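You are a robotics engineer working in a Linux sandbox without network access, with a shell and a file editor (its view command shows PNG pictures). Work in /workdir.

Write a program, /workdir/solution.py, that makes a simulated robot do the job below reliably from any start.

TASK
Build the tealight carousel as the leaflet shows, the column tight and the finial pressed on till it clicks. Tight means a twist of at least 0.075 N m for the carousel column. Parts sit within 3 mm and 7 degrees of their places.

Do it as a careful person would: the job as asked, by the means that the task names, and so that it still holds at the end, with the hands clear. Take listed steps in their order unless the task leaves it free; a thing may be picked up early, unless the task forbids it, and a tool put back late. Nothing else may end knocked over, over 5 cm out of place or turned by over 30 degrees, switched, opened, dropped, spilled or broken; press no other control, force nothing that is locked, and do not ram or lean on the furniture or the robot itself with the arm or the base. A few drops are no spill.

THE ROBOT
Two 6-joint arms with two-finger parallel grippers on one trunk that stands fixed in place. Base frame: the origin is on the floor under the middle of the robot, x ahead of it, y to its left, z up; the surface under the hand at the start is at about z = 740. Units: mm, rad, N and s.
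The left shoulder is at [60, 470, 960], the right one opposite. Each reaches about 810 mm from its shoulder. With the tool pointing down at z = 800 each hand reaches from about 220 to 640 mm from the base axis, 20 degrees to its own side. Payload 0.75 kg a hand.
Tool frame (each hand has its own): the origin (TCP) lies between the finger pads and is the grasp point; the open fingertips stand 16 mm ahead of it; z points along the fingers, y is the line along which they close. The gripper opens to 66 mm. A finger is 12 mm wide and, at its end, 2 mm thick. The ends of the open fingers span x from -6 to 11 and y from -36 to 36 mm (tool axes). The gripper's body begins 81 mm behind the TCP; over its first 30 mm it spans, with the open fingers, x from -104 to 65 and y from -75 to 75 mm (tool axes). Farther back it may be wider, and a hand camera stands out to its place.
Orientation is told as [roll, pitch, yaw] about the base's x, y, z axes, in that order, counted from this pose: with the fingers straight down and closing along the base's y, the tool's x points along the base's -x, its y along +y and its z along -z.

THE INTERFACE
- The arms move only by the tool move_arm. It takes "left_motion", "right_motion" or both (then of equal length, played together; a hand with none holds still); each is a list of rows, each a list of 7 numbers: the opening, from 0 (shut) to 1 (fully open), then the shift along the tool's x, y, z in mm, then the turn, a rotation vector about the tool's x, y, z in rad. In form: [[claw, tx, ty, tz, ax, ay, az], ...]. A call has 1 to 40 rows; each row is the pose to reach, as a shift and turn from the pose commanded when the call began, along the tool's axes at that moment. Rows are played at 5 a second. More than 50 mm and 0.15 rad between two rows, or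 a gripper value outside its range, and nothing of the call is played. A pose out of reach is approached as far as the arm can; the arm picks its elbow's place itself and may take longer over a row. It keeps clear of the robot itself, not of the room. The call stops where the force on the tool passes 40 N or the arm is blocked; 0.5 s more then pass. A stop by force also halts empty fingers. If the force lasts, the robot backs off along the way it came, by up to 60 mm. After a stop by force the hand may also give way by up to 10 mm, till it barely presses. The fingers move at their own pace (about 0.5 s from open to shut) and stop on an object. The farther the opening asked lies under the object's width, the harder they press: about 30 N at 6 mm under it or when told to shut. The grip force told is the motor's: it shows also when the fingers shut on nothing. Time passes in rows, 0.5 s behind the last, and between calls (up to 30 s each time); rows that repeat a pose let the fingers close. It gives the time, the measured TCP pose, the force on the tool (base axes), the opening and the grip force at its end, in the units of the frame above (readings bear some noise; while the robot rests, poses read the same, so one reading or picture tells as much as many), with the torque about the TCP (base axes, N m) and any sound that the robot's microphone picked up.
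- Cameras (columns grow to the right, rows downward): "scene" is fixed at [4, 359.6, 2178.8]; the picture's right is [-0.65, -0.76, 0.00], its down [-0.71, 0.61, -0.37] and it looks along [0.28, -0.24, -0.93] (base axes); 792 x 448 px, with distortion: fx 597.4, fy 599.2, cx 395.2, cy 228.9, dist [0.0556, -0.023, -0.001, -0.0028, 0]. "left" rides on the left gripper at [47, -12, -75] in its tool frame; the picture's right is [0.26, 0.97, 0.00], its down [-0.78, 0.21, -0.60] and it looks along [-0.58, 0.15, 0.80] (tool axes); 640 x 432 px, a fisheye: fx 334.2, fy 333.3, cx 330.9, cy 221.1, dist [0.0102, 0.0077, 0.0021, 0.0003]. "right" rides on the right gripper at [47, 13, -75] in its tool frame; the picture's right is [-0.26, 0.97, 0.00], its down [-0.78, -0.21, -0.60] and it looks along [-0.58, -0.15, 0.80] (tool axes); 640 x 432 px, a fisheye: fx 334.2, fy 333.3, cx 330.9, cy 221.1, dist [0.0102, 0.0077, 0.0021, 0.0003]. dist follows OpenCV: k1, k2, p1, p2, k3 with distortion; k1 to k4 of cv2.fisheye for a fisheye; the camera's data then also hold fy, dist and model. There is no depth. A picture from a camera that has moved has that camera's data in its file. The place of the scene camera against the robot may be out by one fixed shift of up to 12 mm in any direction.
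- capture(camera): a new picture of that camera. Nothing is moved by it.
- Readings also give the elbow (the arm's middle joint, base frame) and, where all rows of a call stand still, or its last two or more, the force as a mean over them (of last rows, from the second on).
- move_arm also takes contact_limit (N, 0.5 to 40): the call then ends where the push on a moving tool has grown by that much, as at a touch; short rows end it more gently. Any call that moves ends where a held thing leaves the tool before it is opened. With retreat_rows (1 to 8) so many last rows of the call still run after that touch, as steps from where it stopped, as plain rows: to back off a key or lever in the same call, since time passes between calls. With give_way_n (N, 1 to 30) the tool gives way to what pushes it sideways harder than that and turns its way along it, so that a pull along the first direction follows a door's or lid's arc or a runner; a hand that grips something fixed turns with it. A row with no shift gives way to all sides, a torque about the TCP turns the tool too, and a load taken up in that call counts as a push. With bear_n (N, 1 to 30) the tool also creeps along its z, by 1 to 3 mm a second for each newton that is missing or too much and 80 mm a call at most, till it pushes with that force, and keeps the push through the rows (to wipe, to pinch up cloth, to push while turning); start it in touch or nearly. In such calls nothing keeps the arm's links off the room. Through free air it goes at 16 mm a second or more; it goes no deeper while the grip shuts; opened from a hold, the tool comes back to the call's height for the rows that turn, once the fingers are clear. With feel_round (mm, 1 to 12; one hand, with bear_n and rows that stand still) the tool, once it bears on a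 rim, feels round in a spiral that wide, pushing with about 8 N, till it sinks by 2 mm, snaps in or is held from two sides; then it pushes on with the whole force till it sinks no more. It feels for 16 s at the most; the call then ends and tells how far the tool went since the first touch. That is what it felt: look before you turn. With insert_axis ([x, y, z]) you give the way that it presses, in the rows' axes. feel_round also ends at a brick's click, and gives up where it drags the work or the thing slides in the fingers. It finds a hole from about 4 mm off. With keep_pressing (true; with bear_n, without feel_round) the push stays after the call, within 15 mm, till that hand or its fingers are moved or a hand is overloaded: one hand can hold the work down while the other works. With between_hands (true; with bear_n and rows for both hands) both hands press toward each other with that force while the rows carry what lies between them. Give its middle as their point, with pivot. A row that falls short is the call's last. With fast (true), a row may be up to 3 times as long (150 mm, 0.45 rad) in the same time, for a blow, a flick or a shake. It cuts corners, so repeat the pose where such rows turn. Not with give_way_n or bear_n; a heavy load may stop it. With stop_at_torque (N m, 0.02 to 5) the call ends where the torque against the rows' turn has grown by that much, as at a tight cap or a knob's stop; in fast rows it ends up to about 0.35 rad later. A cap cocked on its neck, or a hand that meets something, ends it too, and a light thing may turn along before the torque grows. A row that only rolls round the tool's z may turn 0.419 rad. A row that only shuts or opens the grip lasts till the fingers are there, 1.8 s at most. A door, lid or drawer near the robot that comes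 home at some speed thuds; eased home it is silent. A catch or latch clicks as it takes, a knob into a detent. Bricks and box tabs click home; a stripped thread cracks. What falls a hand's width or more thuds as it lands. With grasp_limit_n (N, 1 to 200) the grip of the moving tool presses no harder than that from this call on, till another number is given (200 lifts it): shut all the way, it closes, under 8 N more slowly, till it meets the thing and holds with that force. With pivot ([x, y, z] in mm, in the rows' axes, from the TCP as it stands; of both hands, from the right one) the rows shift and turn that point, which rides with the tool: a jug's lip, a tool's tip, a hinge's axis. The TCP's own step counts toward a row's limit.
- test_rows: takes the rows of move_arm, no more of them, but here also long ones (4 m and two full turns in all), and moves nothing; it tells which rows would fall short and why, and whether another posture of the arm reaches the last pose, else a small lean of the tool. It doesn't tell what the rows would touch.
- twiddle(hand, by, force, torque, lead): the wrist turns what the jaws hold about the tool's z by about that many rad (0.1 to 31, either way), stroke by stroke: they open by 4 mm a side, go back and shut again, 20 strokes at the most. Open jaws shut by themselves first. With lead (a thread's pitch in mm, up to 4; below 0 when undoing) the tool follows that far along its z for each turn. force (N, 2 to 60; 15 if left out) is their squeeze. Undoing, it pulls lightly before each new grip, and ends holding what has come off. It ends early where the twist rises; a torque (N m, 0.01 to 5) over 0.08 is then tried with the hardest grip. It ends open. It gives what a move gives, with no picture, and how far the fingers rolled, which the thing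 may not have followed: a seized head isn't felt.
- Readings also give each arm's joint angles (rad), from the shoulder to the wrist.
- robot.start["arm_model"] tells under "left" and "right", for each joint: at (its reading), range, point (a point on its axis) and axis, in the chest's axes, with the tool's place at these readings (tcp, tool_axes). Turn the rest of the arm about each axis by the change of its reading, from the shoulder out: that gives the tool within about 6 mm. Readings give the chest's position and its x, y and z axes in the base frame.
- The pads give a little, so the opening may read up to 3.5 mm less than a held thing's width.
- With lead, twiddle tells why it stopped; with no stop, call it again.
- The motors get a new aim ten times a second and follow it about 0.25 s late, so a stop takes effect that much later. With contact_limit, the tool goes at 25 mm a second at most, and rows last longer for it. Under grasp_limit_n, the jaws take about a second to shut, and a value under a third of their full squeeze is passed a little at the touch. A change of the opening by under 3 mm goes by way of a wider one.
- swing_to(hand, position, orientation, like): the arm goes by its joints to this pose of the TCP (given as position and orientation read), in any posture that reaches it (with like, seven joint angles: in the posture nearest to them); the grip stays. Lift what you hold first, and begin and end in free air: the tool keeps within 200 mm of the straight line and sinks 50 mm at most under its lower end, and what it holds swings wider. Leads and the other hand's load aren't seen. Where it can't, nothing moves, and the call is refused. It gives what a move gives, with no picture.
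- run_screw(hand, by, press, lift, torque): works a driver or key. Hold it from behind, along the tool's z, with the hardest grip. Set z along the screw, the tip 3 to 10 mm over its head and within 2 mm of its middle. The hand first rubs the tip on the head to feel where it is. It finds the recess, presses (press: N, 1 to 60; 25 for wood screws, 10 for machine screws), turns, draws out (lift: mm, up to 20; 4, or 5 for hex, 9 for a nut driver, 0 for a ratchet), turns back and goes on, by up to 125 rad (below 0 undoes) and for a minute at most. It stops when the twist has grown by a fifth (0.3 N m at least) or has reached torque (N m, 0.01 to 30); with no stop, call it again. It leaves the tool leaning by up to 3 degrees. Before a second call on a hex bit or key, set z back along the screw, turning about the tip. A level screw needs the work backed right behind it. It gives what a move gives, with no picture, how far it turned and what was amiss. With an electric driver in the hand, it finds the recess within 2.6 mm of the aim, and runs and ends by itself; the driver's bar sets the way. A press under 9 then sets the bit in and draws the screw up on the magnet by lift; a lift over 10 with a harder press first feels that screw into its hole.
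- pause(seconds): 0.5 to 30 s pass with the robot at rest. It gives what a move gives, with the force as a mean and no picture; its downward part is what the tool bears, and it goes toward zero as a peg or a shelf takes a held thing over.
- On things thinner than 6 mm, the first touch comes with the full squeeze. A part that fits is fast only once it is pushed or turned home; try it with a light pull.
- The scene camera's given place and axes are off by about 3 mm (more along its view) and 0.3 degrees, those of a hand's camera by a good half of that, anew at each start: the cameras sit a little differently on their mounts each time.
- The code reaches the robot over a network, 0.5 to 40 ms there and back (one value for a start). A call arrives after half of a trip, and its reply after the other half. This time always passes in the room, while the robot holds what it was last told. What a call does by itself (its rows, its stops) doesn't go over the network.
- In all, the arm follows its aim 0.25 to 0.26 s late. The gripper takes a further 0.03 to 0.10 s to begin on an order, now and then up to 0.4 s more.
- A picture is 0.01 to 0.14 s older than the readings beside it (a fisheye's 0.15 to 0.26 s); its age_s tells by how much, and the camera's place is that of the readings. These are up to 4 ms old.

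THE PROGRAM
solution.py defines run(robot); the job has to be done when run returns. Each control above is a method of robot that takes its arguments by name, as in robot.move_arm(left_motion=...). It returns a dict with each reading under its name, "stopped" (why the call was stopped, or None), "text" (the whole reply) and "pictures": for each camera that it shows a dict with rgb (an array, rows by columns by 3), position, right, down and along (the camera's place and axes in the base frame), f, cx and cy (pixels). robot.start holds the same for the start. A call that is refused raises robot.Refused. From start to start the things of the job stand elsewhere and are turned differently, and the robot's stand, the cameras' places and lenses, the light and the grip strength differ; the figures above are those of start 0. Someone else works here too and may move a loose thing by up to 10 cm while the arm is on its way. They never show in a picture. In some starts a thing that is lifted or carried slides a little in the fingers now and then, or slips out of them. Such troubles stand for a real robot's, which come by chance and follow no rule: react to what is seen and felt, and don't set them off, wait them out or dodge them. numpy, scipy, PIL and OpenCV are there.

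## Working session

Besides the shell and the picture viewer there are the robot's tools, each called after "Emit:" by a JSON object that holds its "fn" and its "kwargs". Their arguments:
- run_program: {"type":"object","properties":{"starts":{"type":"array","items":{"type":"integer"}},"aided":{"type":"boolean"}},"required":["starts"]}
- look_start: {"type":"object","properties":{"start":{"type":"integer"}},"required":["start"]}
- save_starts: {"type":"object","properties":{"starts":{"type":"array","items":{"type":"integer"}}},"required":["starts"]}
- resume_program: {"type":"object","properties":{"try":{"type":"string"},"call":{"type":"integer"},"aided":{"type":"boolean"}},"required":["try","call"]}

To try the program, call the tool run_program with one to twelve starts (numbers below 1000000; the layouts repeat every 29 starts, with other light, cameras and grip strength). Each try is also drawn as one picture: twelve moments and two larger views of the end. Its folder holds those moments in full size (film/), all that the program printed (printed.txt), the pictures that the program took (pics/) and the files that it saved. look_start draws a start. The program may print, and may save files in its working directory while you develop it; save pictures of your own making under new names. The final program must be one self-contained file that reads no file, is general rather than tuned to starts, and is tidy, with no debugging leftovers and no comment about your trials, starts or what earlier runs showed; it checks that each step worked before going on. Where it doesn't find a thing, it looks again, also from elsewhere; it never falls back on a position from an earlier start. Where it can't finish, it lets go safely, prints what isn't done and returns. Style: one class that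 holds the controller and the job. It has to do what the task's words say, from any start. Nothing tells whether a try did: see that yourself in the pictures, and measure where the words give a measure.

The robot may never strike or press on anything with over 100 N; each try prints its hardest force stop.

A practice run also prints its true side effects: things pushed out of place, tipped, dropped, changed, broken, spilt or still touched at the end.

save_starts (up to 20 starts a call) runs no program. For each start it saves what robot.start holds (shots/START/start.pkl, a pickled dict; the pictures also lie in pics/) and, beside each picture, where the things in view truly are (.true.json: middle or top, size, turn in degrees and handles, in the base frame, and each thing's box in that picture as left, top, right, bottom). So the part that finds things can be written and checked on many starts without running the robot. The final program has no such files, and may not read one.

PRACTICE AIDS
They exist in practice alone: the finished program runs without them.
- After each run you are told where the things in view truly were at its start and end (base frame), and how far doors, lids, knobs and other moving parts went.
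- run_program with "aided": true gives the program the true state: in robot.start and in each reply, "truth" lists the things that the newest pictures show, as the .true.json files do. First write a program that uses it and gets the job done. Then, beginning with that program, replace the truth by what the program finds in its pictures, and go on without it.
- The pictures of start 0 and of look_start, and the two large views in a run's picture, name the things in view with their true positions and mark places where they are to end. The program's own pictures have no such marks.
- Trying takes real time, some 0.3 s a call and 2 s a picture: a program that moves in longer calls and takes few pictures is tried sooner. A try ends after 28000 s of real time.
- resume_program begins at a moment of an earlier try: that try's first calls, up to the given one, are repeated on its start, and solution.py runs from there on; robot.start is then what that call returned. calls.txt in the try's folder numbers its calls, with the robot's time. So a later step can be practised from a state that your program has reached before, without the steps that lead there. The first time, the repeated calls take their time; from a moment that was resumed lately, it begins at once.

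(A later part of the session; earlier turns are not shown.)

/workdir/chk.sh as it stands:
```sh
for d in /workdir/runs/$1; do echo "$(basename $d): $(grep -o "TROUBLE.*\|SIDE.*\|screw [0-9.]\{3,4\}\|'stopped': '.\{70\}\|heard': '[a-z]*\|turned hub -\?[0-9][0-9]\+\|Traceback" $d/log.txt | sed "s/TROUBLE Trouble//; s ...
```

Emit:
{"fn": "run_program", "kwargs": {"starts": [1015,1016,1017,1018,1019,1020,1021,1022,1023,1024]}}

```text
start 1015: the program ran to its end; ended at 1194 s after 786 calls; force stops 0; side effects: none; picture: runs/041_start1015/film.png
truly, at the start (base frame, mm): beeswax tealight middle [293.0, 33.0, 756.0], turned 152.0 degrees; beeswax tealight middle [282.0, 170.0, 756.0], turned 135.0 degrees; beeswax tealight middle [322.0, -122.0, 756.0], turned -161.0 degrees; beeswax tealight middle [315.0, -302.0, 756.0], turned -165.0 degrees; carousel base middle [509.0, -19.0, 764.0], turned 175.0 degrees; green deck middle [293.0, 264.0, 761.0], turned -4.0 degrees; wooden tulip middle [527.0, -213.0, 767.0], turned -109.0 degrees; wooden tulip middle [299.0, -246.0, 767.0], turned 76.0 degrees; wooden tulip middle [312.0, -192.0, 767.0], turned -148.0 degrees; vane hub middle [564.0, -160.0, 758.0], turned -90.0 degrees; card vane middle [370.0, 420.0, 747.0], turned 138.0 degrees; card vane middle [405.0, 255.0, 769.0], turned 0.0 degrees; card vane middle [542.0, 413.0, 754.0], turned -13.0 degrees; card vane middle [456.0, -175.0, 762.0], turned -95.0 degrees; card vane middle [645.0, -360.0, 758.0], turned -86.0 degrees; card vane middle [517.0, -369.0, 752.0], turned -67.0 degrees
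truly, at the end (base frame, mm): beeswax tealight middle [333.0, 46.0, 778.0], turned 82.0 degrees; beeswax tealight middle [423.0, 28.0, 778.0], turned 50.0 degrees; beeswax tealight middle [316.0, -41.0, 778.0], turned -144.0 degrees; beeswax tealight middle [404.0, -60.0, 778.0], turned 107.0 degrees; carousel base middle [369.0, -7.0, 764.0], turned 168.0 degrees; green deck middle [369.0, -7.0, 827.0], turned 62.0 degrees; wooden tulip middle [383.0, -31.0, 837.0], turned -35.0 degrees; wooden tulip middle [342.0, -9.0, 837.0], turned 101.0 degrees; vane hub middle [369.0, -7.0, 870.0], turned -86.0 degrees; card vane middle [315.0, 19.0, 881.0], turned 154.0 degrees; card vane middle [365.0, 53.0, 881.0], turned 94.0 degrees; card vane middle [423.0, -33.0, 881.0], turned -26.0 degrees; card vane middle [319.0, -41.0, 881.0], turned -146.0 degrees; card vane middle [418.0, 27.0, 881.0], turned 34.0 degrees; card vane middle [373.0, -67.0, 881.0], turned -86.0 degrees; carousel column middle [369.0, -7.0, 830.0], turned -140.0 degrees
The carousel is built.
end 786 1194s cpu 151 {'base': 1, 'tealight': 4, 'column': 1, 'deck': 1, 'tulip': 3, 'hub': 1, 'vane': 6, 'finial': 1}

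start 1016: the program ran to its end; ended at 1383 s after 898 calls; force stops 0; side effects: none; picture: runs/041_start1016/film.png
truly, at the start (base frame, mm): beeswax tealight middle [390.0, -113.0, 756.0], turned 65.0 degrees; beeswax tealight middle [303.0, 347.0, 756.0], turned -65.0 degrees; beeswax tealight middle [534.0, -168.0, 756.0], turned -168.0 degrees; beeswax tealight middle [290.0, -100.0, 756.0], turned -22.0 degrees; carousel base middle [522.0, -5.0, 764.0], turned -178.0 degrees; green deck middle [312.0, 69.0, 761.0], turned 172.0 degrees; wooden tulip middle [340.0, -98.0, 767.0], turned -37.0 degrees; wooden tulip middle [347.0, -196.0, 767.0], turned 49.0 degrees; wooden tulip middle [620.0, -224.0, 767.0], turned -30.0 degrees; vane hub middle [300.0, -296.0, 758.0], turned 126.0 degrees; card vane middle [400.0, 360.0, 763.0], turned -143.0 degrees; card vane middle [419.0, 148.0, 762.0], turned -116.0 degrees; card vane middle [574.0, 242.0, 762.0], turned 15.0 degrees; card vane middle [417.0, -401.0, 751.0], turned -151.0 degrees; card vane middle [439.0, -210.0, 762.0], turned -2.0 degrees; card vane middle [582.0, -430.0, 747.0], turned -12.0 degrees
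truly, at the end (base frame, mm): beeswax tealight middle [322.0, -54.0, 778.0], turned 82.0 degrees; beeswax tealight middle [326.0, 36.0, 778.0], turned -180.0 degrees; beeswax tealight middle [416.0, 33.0, 778.0], turned -161.0 degrees; beeswax tealight middle [413.0, -58.0, 778.0], turned 20.0 degrees; carousel base middle [369.0, -11.0, 764.0], turned 178.0 degrees; green deck middle [369.0, -11.0, 827.0], turned 143.0 degrees; wooden tulip middle [365.0, -38.0, 837.0], turned 27.0 degrees; vane hub middle [369.0, -10.0, 870.0], turned 19.0 degrees; card vane middle [324.0, 29.0, 881.0], turned 139.0 degrees; card vane middle [381.0, 48.0, 881.0], turned 79.0 degrees; card vane middle [414.0, -49.0, 881.0], turned -41.0 degrees; card vane middle [358.0, -69.0, 881.0], turned -101.0 degrees; card vane middle [312.0, -29.0, 881.0], turned -161.0 degrees; card vane middle [426.0, 9.0, 881.0], turned 19.0 degrees; carousel column middle [369.0, -11.0, 830.0], turned -115.0 degrees; gold finial middle [369.0, -11.0, 896.0], turned -7.0 degrees
The carousel is built.
end 898 1383s cpu 147 {'base': 1, 'tealight': 4, 'column': 1, 'deck': 1, 'tulip': 3, 'hub': 1, 'vane': 6, 'finial': 1}

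start 1017: the program ran to its end; ended at 1416 s after 983 calls; force stops 0; side effects: none; picture: runs/041_start1017/film.png
truly, at the start (base frame, mm): beeswax tealight middle [393.0, 52.0, 756.0], turned -164.0 degrees; beeswax tealight middle [325.0, 254.0, 755.0], turned 124.0 degrees; beeswax tealight middle [344.0, 177.0, 756.0], turned -85.0 degrees; beeswax tealight middle [560.0, -256.0, 756.0], turned 123.0 degrees; carousel base middle [535.0, -2.0, 764.0], turned -90.0 degrees; green deck middle [632.0, 403.0, 759.0], turned 40.0 degrees; wooden tulip middle [474.0, -366.0, 767.0], turned -51.0 degrees; wooden tulip middle [567.0, -306.0, 767.0], turned 28.0 degrees; wooden tulip middle [375.0, -379.0, 767.0], turned -139.0 degrees; vane hub middle [554.0, -147.0, 758.0], turned -177.0 degrees; card vane middle [455.0, 313.0, 769.0], turned 0.0 degrees; card vane middle [466.0, 183.0, 762.0], turned 71.0 degrees; card vane middle [512.0, 377.0, 755.0], turned 168.0 degrees; card vane middle [369.0, -189.0, 760.0], turned -53.0 degrees; card vane middle [578.0, -412.0, 751.0], turned 48.0 degrees; card vane middle [376.0, -53.0, 762.0], turned 104.0 degrees
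truly, at the end (base frame, mm): beeswax tealight middle [458.0, 27.0, 778.0], turned -174.0 degrees; beeswax tealight middle [450.0, -62.0, 778.0], turned -125.0 degrees; beeswax tealight middle [368.0, 36.0, 778.0], turned -3.0 degrees; beeswax tealight middle [360.0, -54.0, 778.0], turned -157.0 degrees; carousel base middle [409.0, -13.0, 764.0], turned -95.0 degrees; green deck middle [409.0, -13.0, 827.0], turned -98.0 degrees; wooden tulip middle [405.0, -40.0, 837.0], turned 93.0 degrees; wooden tulip middle [388.0, 3.0, 837.0], turned -61.0 degrees; wooden tulip middle [435.0, -3.0, 837.0], turned -30.0 degrees; vane hub middle [409.0, -13.0, 870.0], turned -152.0 degrees; card vane middle [411.0, 47.0, 881.0], turned 88.0 degrees; card vane middle [358.0, 19.0, 881.0], turned 148.0 degrees; card vane middle [460.0, -44.0, 881.0], turned -32.0 degrees; card vane middle [356.0, -41.0, 881.0], turned -152.0 degrees; card vane middle [407.0, -73.0, 881.0], turned -92.0 degrees; card vane middle [462.0, 16.0, 881.0], turned 28.0 degrees
The carousel is built.
end 983 1416s cpu 127 {'base': 1, 'tealight': 4, 'column': 1, 'deck': 1, 'tulip': 3, 'hub': 1, 'vane': 6, 'finial': 1}

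start 1018: the program ran to its end; ended at 1304 s after 853 calls; force stops 0; side effects: none; picture: runs/041_start1018/film.png
truly, at the start (base frame, mm): beeswax tealight middle [354.0, -161.0, 756.0], turned -85.0 degrees; beeswax tealight middle [301.0, -86.0, 756.0], turned 84.0 degrees; beeswax tealight middle [299.0, -296.0, 756.0], turned -149.0 degrees; beeswax tealight middle [292.0, -158.0, 756.0], turned -123.0 degrees; carousel base middle [489.0, -117.0, 764.0], turned 8.0 degrees; green deck middle [646.0, 179.0, 759.0], turned 53.0 degrees; wooden tulip middle [513.0, -245.0, 767.0], turned -87.0 degrees; wooden tulip middle [541.0, -311.0, 767.0], turned 55.0 degrees; wooden tulip middle [367.0, -478.0, 767.0], turned 168.0 degrees; vane hub middle [616.0, -405.0, 758.0], turned 169.0 degrees; card vane middle [306.0, 126.0, 752.0], turned -23.0 degrees; card vane middle [412.0, 113.0, 765.0], turned 107.0 degrees; card vane middle [354.0, 305.0, 751.0], turned 34.0 degrees; card vane middle [426.0, -339.0, 760.0], turned 95.0 degrees; card vane middle [511.0, -517.0, 747.0], turned 172.0 degrees; card vane middle [338.0, -406.0, 755.0], turned -105.0 degrees
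truly, at the end (base frame, mm): beeswax tealight middle [405.0, -73.0, 778.0], turned -173.0 degrees; beeswax tealight middle [316.0, -80.0, 778.0], turned 78.0 degrees; beeswax tealight middle [398.0, 17.0, 778.0], turned 129.0 degrees; beeswax tealight middle [308.0, 10.0, 778.0], turned -12.0 degrees; carousel base middle [356.0, -31.0, 764.0], turned 5.0 degrees; green deck middle [356.0, -31.0, 827.0], turned 29.0 degrees; wooden tulip middle [355.0, -59.0, 837.0], turned -37.0 degrees; wooden tulip middle [333.0, -17.0, 837.0], turned 39.0 degrees; wooden tulip middle [380.0, -18.0, 837.0], turned -177.0 degrees; vane hub middle [356.0, -31.0, 870.0], turned -146.0 degrees; card vane middle [410.0, -57.0, 881.0], turned -26.0 degrees; card vane middle [302.0, -6.0, 881.0], turned 154.0 degrees; card vane middle [351.0, 29.0, 881.0], turned 94.0 degrees; card vane middle [361.0, -91.0, 881.0], turned -86.0 degrees; card vane middle [307.0, -65.0, 881.0], turned -146.0 degrees; card vane middle [405.0, 3.0, 881.0], turned 34.0 degrees
The carousel is built.
end 853 1304s cpu 141 {'base': 1, 'tealight': 4, 'column': 1, 'deck': 1, 'tulip': 3, 'hub': 1, 'vane': 6, 'finial': 1}

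start 1019: the program ran to its end; ended at 1322 s after 841 calls; force stops 0; side effects: none; picture: runs/041_start1019/film.png
truly, at the start (base frame, mm): beeswax tealight middle [343.0, 144.0, 756.0], turned 105.0 degrees; beeswax tealight middle [405.0, -14.0, 756.0], turned 103.0 degrees; beeswax tealight middle [358.0, -288.0, 756.0], turned 81.0 degrees; beeswax tealight middle [341.0, 219.0, 756.0], turned -142.0 degrees; carousel base middle [573.0, -14.0, 764.0], turned 173.0 degrees; green deck middle [707.0, 309.0, 758.0], turned -12.0 degrees; wooden tulip middle [406.0, -393.0, 759.0], turned 168.0 degrees; wooden tulip middle [713.0, -371.0, 759.0], turned -117.0 degrees; wooden tulip middle [362.0, -366.0, 767.0], turned 102.0 degrees; vane hub middle [661.0, -256.0, 758.0], turned -3.0 degrees; card vane middle [463.0, 423.0, 750.0], turned 6.0 degrees; card vane middle [477.0, 278.0, 760.0], turned 102.0 degrees; card vane middle [575.0, 435.0, 750.0], turned 22.0 degrees; card vane middle [619.0, -445.0, 747.0], turned -122.0 degrees; card vane middle [489.0, -202.0, 761.0], turned 152.0 degrees; card vane middle [529.0, -345.0, 755.0], turned -110.0 degrees
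truly, at the end (base frame, mm): beeswax tealight middle [373.0, 36.0, 778.0], turned 3.0 degrees; beeswax tealight middle [439.0, -74.0, 778.0], turned 71.0 degrees; beeswax tealight middle [351.0, -51.0, 778.0], turned 96.0 degrees; beeswax tealight middle [461.0, 15.0, 778.0], turned -72.0 degrees; carousel base middle [406.0, -18.0, 764.0], turned 166.0 degrees; green deck middle [406.0, -18.0, 827.0], turned -82.0 degrees; wooden tulip middle [409.0, -46.0, 837.0], turned 175.0 degrees; wooden tulip middle [380.0, -9.0, 837.0], turned -25.0 degrees; vane hub middle [406.0, -18.0, 870.0], turned 60.0 degrees; card vane middle [436.0, 34.0, 881.0], turned 60.0 degrees; card vane middle [376.0, 34.0, 881.0], turned 120.0 degrees; card vane middle [466.0, -18.0, 881.0], turned 0.0 degrees; card vane middle [436.0, -70.0, 881.0], turned -60.0 degrees; card vane middle [376.0, -70.0, 881.0], turned -120.0 degrees; card vane middle [346.0, -18.0, 881.0], turned -180.0 degrees; carousel column middle [406.0, -18.0, 830.0], turned -110.0 degrees
The carousel is built.
end 841 1322s cpu 177 {'base': 1, 'tealight': 4, 'column': 1, 'deck': 1, 'tulip': 3, 'hub': 1, 'vane': 6, 'finial': 1}

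start 1020: the program ran to its end; ended at 1440 s after 974 calls; force stops 0; side effects: none; picture: runs/041_start1020/film.png
truly, at the start (base frame, mm): beeswax tealight middle [317.0, 48.0, 753.0], turned -4.0 degrees; beeswax tealight middle [323.0, 203.0, 755.0], turned -71.0 degrees; beeswax tealight middle [374.0, -85.0, 756.0], turned -70.0 degrees; beeswax tealight middle [569.0, -291.0, 756.0], turned 59.0 degrees; carousel base middle [515.0, -25.0, 764.0], turned -84.0 degrees; green deck middle [569.0, 392.0, 753.0], turned 142.0 degrees; wooden tulip middle [601.0, -444.0, 759.0], turned -85.0 degrees; wooden tulip middle [549.0, -204.0, 767.0], turned -118.0 degrees; wooden tulip middle [676.0, -377.0, 767.0], turned -35.0 degrees; vane hub middle [531.0, -495.0, 750.0], turned -9.0 degrees; card vane middle [508.0, 233.0, 762.0], turned 1.0 degrees; card vane middle [392.0, 347.0, 758.0], turned 11.0 degrees; card vane middle [454.0, 145.0, 769.0], turned 0.0 degrees; card vane middle [460.0, -204.0, 762.0], turned 24.0 degrees; card vane middle [455.0, -305.0, 769.0], turned 0.0 degrees; card vane middle [428.0, -415.0, 755.0], turned 57.0 degrees
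truly, at the end (base frame, mm): beeswax tealight middle [367.0, 56.0, 778.0], turned -17.0 degrees; beeswax tealight middle [457.0, 53.0, 778.0], turned 155.0 degrees; beeswax tealight middle [365.0, -34.0, 778.0], turned -120.0 degrees; beeswax tealight middle [455.0, -35.0, 778.0], turned 79.0 degrees; carousel base middle [411.0, 10.0, 764.0], turned -91.0 degrees; green deck middle [412.0, 10.0, 827.0], turned 133.0 degrees; wooden tulip middle [404.0, -16.0, 837.0], turned -39.0 degrees; wooden tulip middle [393.0, 30.0, 837.0], turned -30.0 degrees; vane hub middle [411.0, 10.0, 870.0], turned -8.0 degrees; card vane middle [388.0, 66.0, 881.0], turned 112.0 degrees; card vane middle [470.0, 2.0, 881.0], turned -8.0 degrees; card vane middle [351.0, 19.0, 881.0], turned 172.0 degrees; card vane middle [448.0, 57.0, 881.0], turned 52.0 degrees; card vane middle [374.0, -37.0, 881.0], turned -128.0 degrees; card vane middle [433.0, -45.0, 881.0], turned -68.0 degrees; carousel column middle [411.0, 10.0, 830.0], turned -145.0 degrees
The carousel is built.
end 974 1440s cpu 154 {'base': 1, 'tealight': 4, 'column': 1, 'deck': 1, 'tulip': 3, 'hub': 1, 'vane': 6, 'finial': 1}

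start 1021: the program ran to its end; ended at 1246 s after 812 calls; force stops 0; side effects: none; picture: runs/041_start1021/film.png
truly, at the start (base frame, mm): beeswax tealight middle [273.0, 58.0, 755.0], turned 66.0 degrees; beeswax tealight middle [283.0, 178.0, 756.0], turned 50.0 degrees; beeswax tealight middle [303.0, -216.0, 756.0], turned -178.0 degrees; beeswax tealight middle [322.0, -369.0, 756.0], turned -86.0 degrees; carousel base middle [484.0, -50.0, 764.0], turned -90.0 degrees; green deck middle [507.0, 259.0, 761.0], turned 14.0 degrees; wooden tulip middle [418.0, -279.0, 767.0], turned -83.0 degrees; wooden tulip middle [654.0, -416.0, 759.0], turned -119.0 degrees; wooden tulip middle [483.0, -185.0, 767.0], turned 28.0 degrees; vane hub middle [564.0, -210.0, 758.0], turned -90.0 degrees; card vane middle [615.0, 377.0, 747.0], turned 32.0 degrees; card vane middle [317.0, 321.0, 752.0], turned 102.0 degrees; card vane middle [405.0, 145.0, 769.0], turned 0.0 degrees; card vane middle [355.0, -438.0, 752.0], turned 2.0 degrees; card vane middle [508.0, -346.0, 762.0], turned -108.0 degrees; card vane middle [511.0, -489.0, 747.0], turned -49.0 degrees
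truly, at the end (base frame, mm): beeswax tealight middle [435.0, 43.0, 778.0], turned -129.0 degrees; beeswax tealight middle [346.0, 56.0, 778.0], turned 87.0 degrees; beeswax tealight middle [331.0, -32.0, 778.0], turned 125.0 degrees; beeswax tealight middle [421.0, -46.0, 778.0], turned 158.0 degrees; carousel base middle [383.0, 5.0, 764.0], turned -99.0 degrees; green deck middle [383.0, 5.0, 827.0], turned 7.0 degrees; wooden tulip middle [373.0, -20.0, 837.0], turned -124.0 degrees; wooden tulip middle [367.0, 27.0, 837.0], turned -155.0 degrees; vane hub middle [383.0, 5.0, 870.0], turned -93.0 degrees; card vane middle [386.0, 65.0, 881.0], turned 87.0 degrees; card vane middle [433.0, -28.0, 881.0], turned -33.0 degrees; card vane middle [333.0, 38.0, 881.0], turned 147.0 degrees; card vane middle [329.0, -22.0, 881.0], turned -153.0 degrees; card vane middle [379.0, -55.0, 881.0], turned -93.0 degrees; card vane middle [436.0, 32.0, 881.0], turned 27.0 degrees; carousel column middle [383.0, 5.0, 830.0], turned -153.0 degrees
The carousel is built.
end 812 1246s cpu 138 {'base': 1, 'tealight': 4, 'column': 1, 'deck': 1, 'tulip': 3, 'hub': 1, 'vane': 6, 'finial': 1}

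start 1022: the program ran to its end; ended at 1275 s after 831 calls; force stops 0; side effects: none; picture: runs/041_start1022/film.png
truly, at the start (base frame, mm): beeswax tealight middle [293.0, 153.0, 756.0], turned -7.0 degrees; beeswax tealight middle [330.0, 254.0, 756.0], turned 162.0 degrees; beeswax tealight middle [316.0, 67.0, 756.0], turned -49.0 degrees; beeswax tealight middle [312.0, -45.0, 756.0], turned 37.0 degrees; carousel base middle [484.0, 0.0, 764.0], turned -90.0 degrees; green deck middle [639.0, 349.0, 759.0], turned -8.0 degrees; wooden tulip middle [615.0, 24.0, 767.0], turned -1.0 degrees; wooden tulip middle [499.0, -299.0, 767.0], turned -21.0 degrees; wooden tulip middle [282.0, -281.0, 767.0], turned 30.0 degrees; vane hub middle [512.0, -175.0, 758.0], turned 77.0 degrees; card vane middle [405.0, 315.0, 769.0], turned 0.0 degrees; card vane middle [516.0, 412.0, 754.0], turned -6.0 degrees; card vane middle [403.0, 192.0, 770.0], turned -102.0 degrees; card vane middle [639.0, -355.0, 751.0], turned -47.0 degrees; card vane middle [481.0, -429.0, 747.0], turned -160.0 degrees; card vane middle [357.0, -317.0, 769.0], turned -145.0 degrees
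truly, at the end (base frame, mm): beeswax tealight middle [327.0, 38.0, 778.0], turned -52.0 degrees; beeswax tealight middle [410.0, -58.0, 778.0], turned 94.0 degrees; beeswax tealight middle [417.0, 31.0, 778.0], turned 42.0 degrees; beeswax tealight middle [319.0, -50.0, 778.0], turned 17.0 degrees; carousel base middle [368.0, -10.0, 764.0], turned -95.0 degrees; green deck middle [368.0, -9.0, 827.0], turned -138.0 degrees; wooden tulip middle [362.0, 17.0, 837.0], turned -83.0 degrees; wooden tulip middle [348.0, -28.0, 837.0], turned -30.0 degrees; vane hub middle [368.0, -10.0, 870.0], turned 88.0 degrees; card vane middle [370.0, 50.0, 881.0], turned 88.0 degrees; card vane middle [421.0, 18.0, 881.0], turned 28.0 degrees; card vane middle [317.0, 22.0, 881.0], turned 148.0 degrees; card vane middle [419.0, -42.0, 881.0], turned -32.0 degrees; card vane middle [315.0, -38.0, 881.0], turned -152.0 degrees; card vane middle [366.0, -70.0, 881.0], turned -92.0 degrees; carousel column middle [368.0, -10.0, 830.0], turned -132.0 degrees
The carousel is built.
end 831 1275s cpu 122 {'base': 1, 'tealight': 4, 'column': 1, 'deck': 1, 'tulip': 3, 'hub': 1, 'vane': 6, 'finial': 1}

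start 1023: the program ran to its end; ended at 1194 s after 771 calls; force stops 0; side effects: none; picture: runs/041_start1023/film.png
truly, at the start (base frame, mm): beeswax tealight middle [512.0, 134.0, 756.0], turned 103.0 degrees; beeswax tealight middle [482.0, 198.0, 756.0], turned -173.0 degrees; beeswax tealight middle [478.0, -131.0, 756.0], turned -11.0 degrees; beeswax tealight middle [303.0, -243.0, 756.0], turned 38.0 degrees; carousel base middle [484.0, 0.0, 764.0], turned -90.0 degrees; green deck middle [523.0, 274.0, 761.0], turned 87.0 degrees; wooden tulip middle [320.0, -84.0, 767.0], turned 157.0 degrees; wooden tulip middle [615.0, -354.0, 767.0], turned 27.0 degrees; wooden tulip middle [508.0, -430.0, 759.0], turned 128.0 degrees; vane hub middle [516.0, -325.0, 758.0], turned -26.0 degrees; card vane middle [489.0, 420.0, 751.0], turned 123.0 degrees; card vane middle [387.0, 408.0, 751.0], turned 43.0 degrees; card vane middle [293.0, 222.0, 762.0], turned 85.0 degrees; card vane middle [297.0, -153.0, 752.0], turned -47.0 degrees; card vane middle [324.0, 113.0, 762.0], turned 88.0 degrees; card vane middle [380.0, -398.0, 753.0], turned -19.0 degrees
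truly, at the end (base frame, mm): beeswax tealight middle [456.0, 18.0, 778.0], turned 89.0 degrees; beeswax tealight middle [366.0, 22.0, 778.0], turned 80.0 degrees; beeswax tealight middle [451.0, -73.0, 778.0], turned -49.0 degrees; beeswax tealight middle [361.0, -67.0, 778.0], turned 24.0 degrees; carousel base middle [408.0, -25.0, 764.0], turned -93.0 degrees; green deck middle [408.0, -26.0, 827.0], turned 75.0 degrees; wooden tulip middle [427.0, -45.0, 837.0], turned -121.0 degrees; wooden tulip middle [415.0, 0.0, 837.0], turned 88.0 degrees; wooden tulip middle [382.0, -32.0, 837.0], turned -142.0 degrees; vane hub middle [408.0, -25.0, 870.0], turned -9.0 degrees; card vane middle [467.0, -34.0, 881.0], turned -9.0 degrees; card vane middle [429.0, -81.0, 881.0], turned -69.0 degrees; card vane middle [446.0, 22.0, 881.0], turned 51.0 degrees; card vane middle [370.0, -71.0, 881.0], turned -129.0 degrees; card vane middle [387.0, 31.0, 881.0], turned 111.0 degrees; card vane middle [349.0, -15.0, 881.0], turned 171.0 degrees
The carousel is built.
end 771 1194s cpu 148 {'base': 1, 'tealight': 4, 'column': 1, 'deck': 1, 'tulip': 3, 'hub': 1, 'vane': 6, 'finial': 1}

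start 1024: the program ran to its end; ended at 1216 s after 800 calls; force stops 0; side effects: none; picture: runs/041_start1024/film.png
truly, at the start (base frame, mm): beeswax tealight middle [450.0, -136.0, 756.0], turned -152.0 degrees; beeswax tealight middle [495.0, 142.0, 756.0], turned -144.0 degrees; beeswax tealight middle [318.0, -314.0, 756.0], turned 145.0 degrees; beeswax tealight middle [304.0, -227.0, 756.0], turned -52.0 degrees; carousel base middle [484.0, 0.0, 764.0], turned -90.0 degrees; green deck middle [554.0, 245.0, 761.0], turned -90.0 degrees; wooden tulip middle [292.0, -151.0, 767.0], turned 145.0 degrees; wooden tulip middle [506.0, -279.0, 767.0], turned 118.0 degrees; wooden tulip middle [359.0, -143.0, 767.0], turned 73.0 degrees; vane hub middle [527.0, -219.0, 758.0], turned -172.0 degrees; card vane middle [378.0, 397.0, 751.0], turned 59.0 degrees; card vane middle [579.0, 338.0, 762.0], turned -135.0 degrees; card vane middle [444.0, 210.0, 762.0], turned 164.0 degrees; card vane middle [438.0, -228.0, 762.0], turned 94.0 degrees; card vane middle [302.0, -59.0, 762.0], turned 79.0 degrees; card vane middle [492.0, -415.0, 751.0], turned -73.0 degrees
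truly, at the end (base frame, mm): beeswax tealight middle [422.0, 21.0, 778.0], turned -151.0 degrees; beeswax tealight middle [331.0, 30.0, 778.0], turned -147.0 degrees; beeswax tealight middle [413.0, -69.0, 778.0], turned -136.0 degrees; beeswax tealight middle [324.0, -60.0, 778.0], turned -23.0 degrees; carousel base middle [373.0, -19.0, 764.0], turned -95.0 degrees; green deck middle [372.0, -20.0, 827.0], turned -173.0 degrees; wooden tulip middle [383.0, 5.0, 837.0], turned 83.0 degrees; wooden tulip middle [345.0, -23.0, 837.0], turned 95.0 degrees; wooden tulip middle [389.0, -41.0, 837.0], turned 77.0 degrees; vane hub middle [373.0, -19.0, 870.0], turned -122.0 degrees; card vane middle [313.0, -17.0, 881.0], turned 178.0 degrees; card vane middle [432.0, -21.0, 881.0], turned -2.0 degrees; card vane middle [345.0, 34.0, 881.0], turned 118.0 degrees; card vane middle [341.0, -70.0, 881.0], turned -122.0 degrees; card vane middle [405.0, 32.0, 881.0], turned 58.0 degrees; card vane middle [401.0, -72.0, 881.0], turned -62.0 degrees
The carousel is built.
end 800 1216s cpu 150 {'base': 1, 'tealight': 4, 'column': 1, 'deck': 1, 'tulip': 3, 'hub': 1, 'vane': 6, 'finial': 1}
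```

```bash
cd /workdir && sh chk.sh '041*'
```

```text
041_start1015: screw 0.36;snap;
041_start1016: screw 0.26;snap;
041_start1017: screw 0.41;('the vane does not go in');snap;
041_start1018: screw 0.32;('the deck has shifted in the fingers');('the vane is no longer there');('the vane cannot be fitted as it is held');snap;
041_start1019: ('the base is no longer there');screw 0.15;snap;
041_start1020: ('the fingers do not get round the column');screw 0.30;('the vane has moved');turned hub 13;snap;
041_start1021: screw 0.24; row 8 (right hand): the held thing left the tool; the comma;('the arm was stopped on its way');('the vane is no longer there');snap;
041_start1022: screw 0.31;('the vane cannot be fitted as it is held');snap;
041_start1023: screw 0.30;snap;
041_start1024: ('the tealight is no longer there');screw 0.31;snap;
```

```bash
cd /workdir && grep -B7 "does not go in" runs/041_start1017/log.txt | cut -c1-190; grep "pressed" runs/041_start1017/log.txt | tail -16 | cut -c1-170; echo; grep -B6 -A2 "deck has shifted" runs/041_start1018/log.txt | cut -c1-150; echo; grep -B6 "do not get round" runs/041_start1020/log.txt | cut -c1-150; grep -h -B3 "cannot be fitted" runs/041*/log.txt | cut -c1-150
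```

```text
733/1053s   see hub  [-0. -0. -0.  0. -0.  0.] t0.95 a0.99 s0.97 n148 [o143]
749/1069s   pressed left 11.5 15.8(0.7;-0) 14.5(0.9;0) 12.2(0.1;0) 11.8(0.9;2) 11.7(1.1;4) 11.6(1.2;6) 11.7(1.8;7) 11.6(2.1;5) 11.7(1.8;7) 11.6(1.7;9) 11.5(1.4;9) 11.6(1.3;9) 11.4(1.9;9) 11.
753/1073s    settle 1 0.7 0.4 turn [-0.1 -0.3  0.4] trim [ 0.8 -0.3]
754/1073s   grip  [-0.  -0.  -0.   0.1  0.7  0. ] t0.47 a0.74 s0.38 n33 w5.8 7 [o144]
754/1073s   see base  [-0.1  0.2 -0.  -0.  -0.   0. ] t0.93 a1.00 s0.95 n94 [o145]
754/1073s   see hub  [-0. -0. -0.  0. -0.  0.] t0.95 a0.97 s0.97 n149 [o146]
770/1089s   pressed left 11.6 18.2(1.2;-1) 14.2(1.2;-1) 12.6(0.9;-0) 12.1(0.8;2) 12.0(1.4;3) 11.8(1.9;4) 11.8(1.8;5) 11.7(2.1;6) 11.6(2.0;9) 11.6(1.6;9) 11.6(1.4;9) 11.8(1.9;9) 11.6(2.2;8) 1
772/1091s TROUBLE Trouble('the vane does not go in')
509/773s   pressed left -0.8 12.1(0.8;1) 5.3(0.4;-2) 1.7(0.6;1) -0.4(0.1;1) -0.6(0.4;1) -0.6(1.0;3) -0.8(0.3;6)
542/812s   pressed left 0.5 33.2(0.4;1) 29.3(1.0;-1) 28.6(0.8;1) 23.9(0.8;-1) 17.7(1.0;0) 9.1(0.3;-1) 2.5(0.4;1) 0.6(0.1;2) 0.5(0.1;3) 0.5(0.0;6)
574/852s   pressed left 0.3 14.6(0.7;-1) 13.2(0.2;0) 11.7(0.6;1) 7.4(0.5;-0) 0.5(0.6;1) 0.6(0.4;2) 0.3(0.3;4) 0.3(0.4;6)
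637/960s   pressed left 11.1 15.1(1.2;-3) 14.5(0.4;-2) 13.0(1.5;-1) 11.7(0.8;0) 11.4(1.0;2) 11.4(2.2;4) 11.2(2.4;6) 11.3(2.2;5) 11.3(1.6;4) 11.3(1.9;6) 11.2(1.8;6) 11.2(1
659/981s   pressed left 11.4 17.5(1.2;-0) 15.3(1.3;-1) 12.3(0.5;-1) 12.1(1.1;0) 11.7(1.0;3) 11.6(1.4;5) 11.6(1.2;3) 11.5(1.2;5) 11.4(0.8;5) 11.5(1.2;6) 11.3(1.5;5) 11.4(1
679/1000s   pressed left 10.8 18.2(2.5;-0) 15.7(1.8;-0) 11.6(0.6;-1) 12.0(1.1;2) 11.4(1.0;3) 11.3(0.9;5) 11.2(1.3;7) 11.2(1.4;7) 11.1(1.1;6) 11.2(1.5;5) 11.4(1.2;8) 11.3(
703/1024s   pressed left 11.2 15.5(0.6;-1) 14.1(1.1;-1) 11.9(1.1;-0) 11.5(1.4;1) 11.5(1.7;3) 11.3(1.8;5) 11.3(1.9;7) 11.4(1.7;6) 11.3(1.9;8) 11.3(1.6;9) 11.3(1.6;8) 11.2(
727/1047s   pressed left 11.2 18.4(1.7;-0) 14.0(1.4;-2) 12.7(0.8;-1) 12.0(0.8;1) 11.5(1.3;3) 11.4(1.3;5) 11.4(1.7;7) 11.4(1.6;5) 11.2(2.1;7) 11.1(1.1;7) 11.2(1.7;7) 11.3(
749/1069s   pressed left 11.5 15.8(0.7;-0) 14.5(0.9;0) 12.2(0.1;0) 11.8(0.9;2) 11.7(1.1;4) 11.6(1.2;6) 11.7(1.8;7) 11.6(2.1;5) 11.7(1.8;7) 11.6(1.7;9) 11.5(1.4;9) 11.6(1.
770/1089s   pressed left 11.6 18.2(1.2;-1) 14.2(1.2;-1) 12.6(0.9;-0) 12.1(0.8;2) 12.0(1.4;3) 11.8(1.9;4) 11.8(1.8;5) 11.7(2.1;6) 11.6(2.0;9) 11.6(1.6;9) 11.6(1.4;9) 11.8(
806/1148s   pressed left 0.8 15.4(0.6;-1) 12.1(0.3;-1) 9.3(0.9;-1) 2.6(1.0;-0) 0.9(0.2;1) 0.8(0.4;3) 0.8(0.4;5)
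840/1198s   pressed left 1.7 15.8(0.4;-3) 13.6(0.8;-3) 13.6(0.3;0) 10.2(0.3;-1) 5.2(1.4;3) 2.7(0.7;2) 1.8(0.3;3) 1.7(0.2;5)
875/1244s   pressed left 0.6 18.3(1.7;-2) 16.1(0.8;-2) 13.4(0.5;-2) 10.6(0.5;-3) 5.2(0.4;-0) 0.9(0.2;1) 0.9(0.4;4) 0.6(0.2;6)
903/1284s   pressed left -0.2 14.8(1.1;0) 12.9(0.5;1) 8.7(1.0;-1) 3.4(1.1;2) 0.2(0.6;1) 0.1(0.3;3) -0.2(0.5;5)
938/1335s   pressed left 0.6 18.0(0.6;-1) 15.0(1.0;3) 11.1(0.7;-0) 9.8(0.5;2) 8.3(0.7;3) 3.6(0.4;0) 1.1(0.2;1) 0.6(0.3;2) 0.6(0.1;4) 0.6(0.1;7)
969/1376s   pressed left 1.3 13.2(0.4;-1) 12.0(1.3;-1) 8.0(1.0;2) 6.5(1.1;2) 4.1(0.0;1) 2.4(0.1;2) 1.3(0.6;4)

354/544s   see deck  [-0.  -0.   0.3 -0.2 -0.1 -0.1] t0.78 a0.85 s0.73 n327 [o53]
359/549s    settle 4 -0.9 1.1 turn [0.2 0.6 0.4] trim [-2.   1.8]
366/557s    settle 7 -0.5 0.5 turn [0.2 0.9 0.3] trim [-0.2  1.9]
366/557s   at [ 0.4  0.1 -0.3 -0.2 -0.9 -0.3]
369/560s   grip  [-0.8  0.   0.1  0.   0.3 -0.4] t0.72 a0.90 s0.59 n200 w23.7 1 [o54]
371/564s   grip NO [0. 0. 0. 0. 0. 0.] t0.41 a0.22 s0.82 n195 w22.2 7 [o55]
371/564s TROUBLE Trouble('the deck has shifted in the fingers')
371/564s  lay down
380/584s  find deck 2 0.94 [512. 132. 748.] [  0.   0. 135.] [o56]

257/422s   SEAT column [ 0.1 -0.5  2.9 -0.7  0.  -2.7] t0.52 a0.88 s0.32 n199 [o50]
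257/422s MARK m6 ['tightening'] try 0
257/422s PICK column left lean 0 w25 cost 0.0 open 44 [408.  -7. 770.] roll -0 
260/433s   see base  [-0.1  0.2  0.  -0.   0.   0.5] t0.88 a0.85 s0.97 n126 [o51]
262/436s    settle 1 0.1 0.6 turn [-0.5 -0.3  0.3] trim [-0.3 -1.1]
269/443s    settle 7 3.4 0.6 turn [-1.3 -1.   0.2] trim [-0.4 -3. ]
270/445s TROUBLE Trouble('the fingers do not get round the column')
584/887s    settle 4 -0.1 0.7 turn [ 0.1 -0.2  0.6] trim [ 2.1 -0.9]
584/887s   at [ 0.2 -0.6  0.3 -0.1  0.2 -0.6]
587/890s   grip  [ 0.1  0.1 -0.4  0.  -0.4  0.2] t0.66 a0.80 s0.62 n54 w5.6 3 [o115]
587/890s TROUBLE Trouble('the vane cannot be fitted as it is held')
--
746/1130s    settle 3 0.4 1.0 turn [-1.2  0.9 -0.2] trim [-1.2 -1.7]
746/1130s   at [ 0.5 -0.4  0.6  1.2 -0.9  0.2]
749/1133s   grip  [ 0.3 -0.  -0.2 -0.3  3.1  0.4] t0.77 a0.82 s0.80 n93 w5.9 1 [o168]
749/1133s TROUBLE Trouble('the vane cannot be fitted as it is held')
```

```bash
cd /workdir && n=$(grep screw runs/041_start1019/log.txt | cut -d/ -f1); awk -v n=$n '$1>=n-8 && $1<=n {print $1,$2,$10,$16,$19,$22,$23}' runs/041_start1019/play.txt; sed -n "$((n-2)),$((n+1))p" runs/041_start1019/calls.txt | cut -c1-250
```

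```text
350 r 2.0389 0.0056 814.7 2.3 24.0
351 r 2.3256 0.0134 814.6 4.0 24.0
352 r 2.3328 0.0063 814.9 0.4 24.0
356 r -2.3629 -0.0104 814.4 -1.7 44.1
358 r -2.0935 0.0147 814.3 0.3 23.7
356 559.3 s move_arm
357 561.0 s move_arm
358 562.1 s move_arm
359 562.9 s move_arm
```

```bash
cd /workdir && ls && wc -l src/*.py && cat src/f_job.py
```

```text
__pycache__
an1.py
an10.py
an11.py
an2.py
an3.py
an4.py
an5.py
an6.py
an7.py
an7b.py
an8.py
an9.py
build.sh
cal.pkl
chk.sh
dev.py
ed.py
exp.py
full.py
good_037.py
grid.py
kin.py
lb.py
lg.sh
mont.py
om.py
pics
plot.py
res.sh
runs
shots
shp.py
sol.py
solution.py
src
src_035
src_038
src_040
st.py
start0
t1.py
t10.py
t11.py
t12.py
t13.py
t14.py
t15.py
t16.py
t17.py
t18.py
t2.py
t3.py
t4.py
t5.py
t6.py
t6all.sh
t7.py
t7all.sh
t8.py
t9.py
v
vp.pkl
vw.py
   331 src/a_head.py
   168 src/b1_shapes.py
    67 src/b2_parts.py
    30 src/b3_sight.py
   200 src/b3x_colour.py
   185 src/b4_reach.py
   273 src/c_ctrl.py
   297 src/cf_find.py
   333 src/d_plan.py
   191 src/e_hand.py
   256 src/f_job.py
  2331 total

    # ------------------------------------------------------------------ the job
    def work(self):
        """Does the job, or else tells what is left undone; the hands end empty and out of the way."""
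        try:
            self.build()
            print('The carousel is built.')
        except Exception as error:
            print(f'Given up: {error}. Not done: {", ".join(self.undone()) or "the last check"}.')
        if self.mat is not None:
            self.let_go()

    def let_go(self):
        """Lays down what the hands hold and takes them out of the way, as far as that works."""
        def tried(step, *arguments):
            try:
                step(*arguments)
            except (Trouble, self.robot.Refused) as trouble:
                print(f'While letting go: {trouble}.')

        tried(self.recover)
        for hand in HANDS:
            if self.arms[hand].load:
                tried(self.release, hand)
            tried(self.park, hand)

    def build(self):
        """Does step after step, each anew after a trouble, as long as the work gets on."""
        self.find_mat()
        for hand in HANDS:
            self.swing(hand, arm_joints(hand, PARKED[hand]))
        self.search()
        attempt = 0
        for _ in range(MOST_STEPS):
            before = self.undone()
            try:
                self.recover()
                if self.advance(attempt):
                    return
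            except (Trouble, self.robot.Refused) as trouble:
                self.note(trouble)
            attempt = 0 if len(self.undone()) < len(before) else attempt + 1
            if attempt == MOST_ATTEMPTS:
                break
        raise Trouble('no try worked')

    def undone(self):
        """What is left to do, in the leaflet's order."""
        steps = []
        for kind, count in KIT.items():
            steps += [kind] * (count - len(self.parts(kind, True)))
            if kind == 'column' and not self.tight:
                steps.append('tightening')
        return steps

    def advance(self, attempt):
        """Does the next step. Tells whether the job is done."""
        step = next(iter(self.undone()), None)
        if step is None:
            self.inspect()
        elif step == 'base':
            self.place_base()
        elif step == 'tightening':
            self.tighten()
        else:
            self.add(step, attempt)
        return step is None

    @staticmethod
    def note(trouble):
        """Tells why a step is tried again."""
        print(f'Trying again: {trouble}.')

    def recover(self):
        """Empties the hands after a trouble, and finds what has been lost."""
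        for hand, arm in self.arms.items():
            if not arm.load:
                continue
            if not self.holds(hand, arm.grasp):
                self.search(self.forget(arm.load))
            elif self.seat_of(arm.load) is None:
                self.lay_down(hand, self.landings(arm.load))
            else:
                self.release(hand)

    def place_base(self):
        """Slides the base by its stud to where the hands can work on it."""
        if not self.parts('base'):
            return self.search()
        base = self.parts('base')[0]
        goal, in_the_way = self.base_goal(base)
        way = goal - base.pose[:2, 3]
        for thing in in_the_way:
            pick = self.clearing_pick(thing, goal)
            self.grab(pick)
            self.lift(pick.hand)
            self.lay_down(pick.hand, pick.use.landings)
        if np.linalg.norm(way) < 9:
            base.fitted = True
            return
        moved, points = shift(*way) @ base.pose @ turns(24), self.obstacles([base])
        uses = {hand: [Record(grasp=grasp,
                              cost=self.best_setting(hand, inverse(grasp.pose), grasp.width, moved, 0, points)[0])
                       for grasp in GRASPS['base'][0] if grasp.fits] for hand in HANDS}
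        pick = self.best_pick([base], uses)
        self.grab(pick)
        self.move(pick.hand, shift(*(way + 4 * unit(way))) @ self.tool(pick.hand), 6)
        self.release(pick.hand)
        base.pose = frame(rot_z(yaw_of(base.pose)), [*base.pose[:2, 3], MAT_Z])
        if not self.confirm(base, self.look(pick.hand), LEVEL * 2, (20, 14, 8, 5, 3, 2)):
            self.lose(base, 'the base has not come along')
        base.fitted = np.linalg.norm(goal - base.pose[:2, 3]) < 12

    def add(self, kind, attempt):
        """Fits one more part of a kind, or else lays one down so that it can be fitted."""
        if kind in self.missing() and not self.parts(kind, False):
            self.search()
        pick = self.plan_pick(kind, 16 + 8 * attempt)
        if not pick:
            for thing in self.parts(kind, False):
                self.search(self.forget(thing))
            raise Trouble(f'no {kind} can be grasped')
        hand, thing = pick.hand, pick.thing
        self.setbacks.append(pick)
        self.grab(pick)
        seat = self.seat_of(thing)
        if seat is None:
            self.lift(hand)
            if pick.use.landings:
                return self.lay_down(hand, pick.use.landings)
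            seat = self.fit(hand)
        else:
            self.press_down(hand, seat, 3 + attempt / 2)
            if SEATS[kind].clicks and not self.clicked:
                raise Trouble(f'the {kind} has not clicked')
        self.release(hand)
        thing.pose, thing.fitted = seat, True
        view = self.look(hand)
        self.see_rotors(view)
        self.check_seat(thing, [view], MOST_TILT + .02 * attempt)
        self.setbacks.clear()

    def see_rotors(self, view):
        """Corrects the poses of the carousel, its deck and its hub by a view."""
        self.see_carousel(view)
        for kind in ROTORS:
            for rotor in self.parts(kind, True):
                self.see_rotor(rotor, view)

    def check_seat(self, thing, views, tilt=2 * MOST_TILT):
        """Makes sure that a fitted part sits in its place; if not, it counts as loose again."""
        for more in (True, True, False):
            seen = judge(thing.kind, thing.pose, views, self.screens(thing), SEATED)
            off = difference(seen.pose, thing.pose)
            if seen.trust > TRUST and off[2] < SEATS[thing.kind].slack and np.linalg.norm(off[3:5]) < tilt:
                if thing.kind == 'column':
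                    thing.pose = thing.pose @ frame(rot_z(off[5]))
                return
            for view in self.view_of(carry(thing.pose, SHAPES[thing.kind].middle), 190, views) if more else ():
                self.see_rotors(view)
                views = views[-1:] + [view]
        thing.fitted = False
        if seen.trust <= TRUST:
            self.lose(thing, f'the {thing.kind} is not in its place')
        self.put_at(thing, seen.pose)
        raise Trouble(f'the {thing.kind} is not fully in')

    def inspect(self):
        """Looks at the carousel from three sides, and closer at each part that seems amiss."""
        middle, views = self.parts('base')[0].pose[:3, 3] + 70 * UP, []
        for _ in range(3):
            for view in self.view_of(middle, 270, views):
                self.see_rotors(view)
                views.append(view)
        for thing in [thing for thing in self.things if thing.fitted and thing.kind in SEATS]:
            seen = judge(thing.kind, thing.pose, views, self.screens(thing), SEATED)
            if seen.count > 60 and seen.trust < .3 or seen.trust > SURE and (seen.pose - thing.pose)[2, 3] > 3:
                self.check_seat(thing, views)

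    def tighten(self):
        """Screws the column on from straight above, pressing so that the base cannot turn along."""
        column = self.parts('column')[0]
        grasps, options = turns(8) @ SPANNER.pose, []
        for hand in HANDS:
            q, costs = self.reach_costs(hand, column.pose @ grasps, [APPROACH * UP])
            options += zip(costs + 20 * (q[:, 5] + STROKE / 2) ** 2, [hand] * 8, grasps)
        cost, hand, held_at = min(options, key=lambda option: option[0])
        if cost == np.inf:
            raise Trouble('the column is out of reach')
        self.close_in(Record(hand=hand, thing=column, grasp=SPANNER, held_at=held_at, opening=44.0))
        self.relax(hand)
        twist = self.screw(hand)
        self.relax(hand)
        self.set_claw(hand, 44)
        self.back_off(hand, APPROACH)
        self.see_carousel(self.look(hand), turned=True)
        self.tight = twist >= TWIST

    def screw(self, hand):
        """Turns the column stroke by stroke till it is tight. Gives the last twist in N m, less
        what the wrist takes to turn it while it runs free."""
        arm, torques = self.arms[hand], []
        start = arm.aim
        for stroke in range(8):
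            self.set_claw(hand, 0)
            if not self.holds(hand, SPANNER):
                break
            pressed = start + (.018 + .005 * max(stroke - 4, 0)) * SHOULDER_STEP
            for turn in np.linspace(0, STROKE, 17)[1:]:
                if not self.play(hand, [pressed + turn * ROLL]):
                    return 0.0
                torques.append(self.reply[hand + '_wrist_torque'][2])
                twist = torques[-1] - min(np.median(torques + [.1] * 4), .14)
                if twist >= TWIST:
                    return twist
            self.play(hand, [start + STROKE * ROLL])
            self.set_claw(hand, 44)
            self.play(hand, [start])
        return 0.0

    def see_carousel(self, view, turned=False):
        """Corrects the pose of the carousel by a view; it may have been turned far."""
        base = self.parts('base')[0]
        if turned:
            screens = self.screens(base, *self.parts('tealight', True))
            self.put_at(base, self.spun('base', base.pose, [view], screens))
        shown = len(visible_edges(view, SHAPES['base'], base.pose, self.screens(base)))
        covered = self.parts('deck', True)
        if shown <= 25 or self.confirm(base, view, UNTURNED if covered else LEVEL):
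            return
        if shown > 60 or not covered:
            self.lose(base, 'the carousel has been moved')

    def find_carousel(self):
        """Finds the base again, with all that is fitted to it."""
        base, views = self.parts('base')[0], []
        built, self.nudged_rotors = [thing for thing in self.things if thing.fitted], set(ROTORS)
        for _ in range(4):
            views += self.view_of(base.pose[:3, 3], 330, views)
            places = np.array([shift(x, y) @ base.pose for x in range(-120, 121, 6) for y in range(-120, 121, 6)])
            merits = sum(colour_scores(views, SHAPES[thing.kind], places @ inverse(base.pose) @ thing.pose, 60)[0]
                         for thing in built if thing.kind in TOPS)
            before = base.pose
            self.put_at(base, fit_edges(views, SHAPES['base'], places[np.argmax(merits)], LEVEL, (12, 8, 5))[0])
            screens = self.screens(base, *self.parts('tealight', True))
            seen = judge('base', self.spun('base', base.pose, views, screens), views, self.screens(base), LEVEL)
            if len(views) > 1 and seen.trust > SURE:
                turned = wrap(yaw_of(seen.pose) - yaw_of(before), np.pi / 2)
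                return self.put_at(base, frame(rot_z(yaw_of(before) + turned), [*seen.pose[:2, 3], MAT_Z]))
            self.put_at(base, before)
        raise Trouble('the carousel is not found')


def run(robot):
    """Builds the carousel."""
    CarouselBuilder(robot).work()
```

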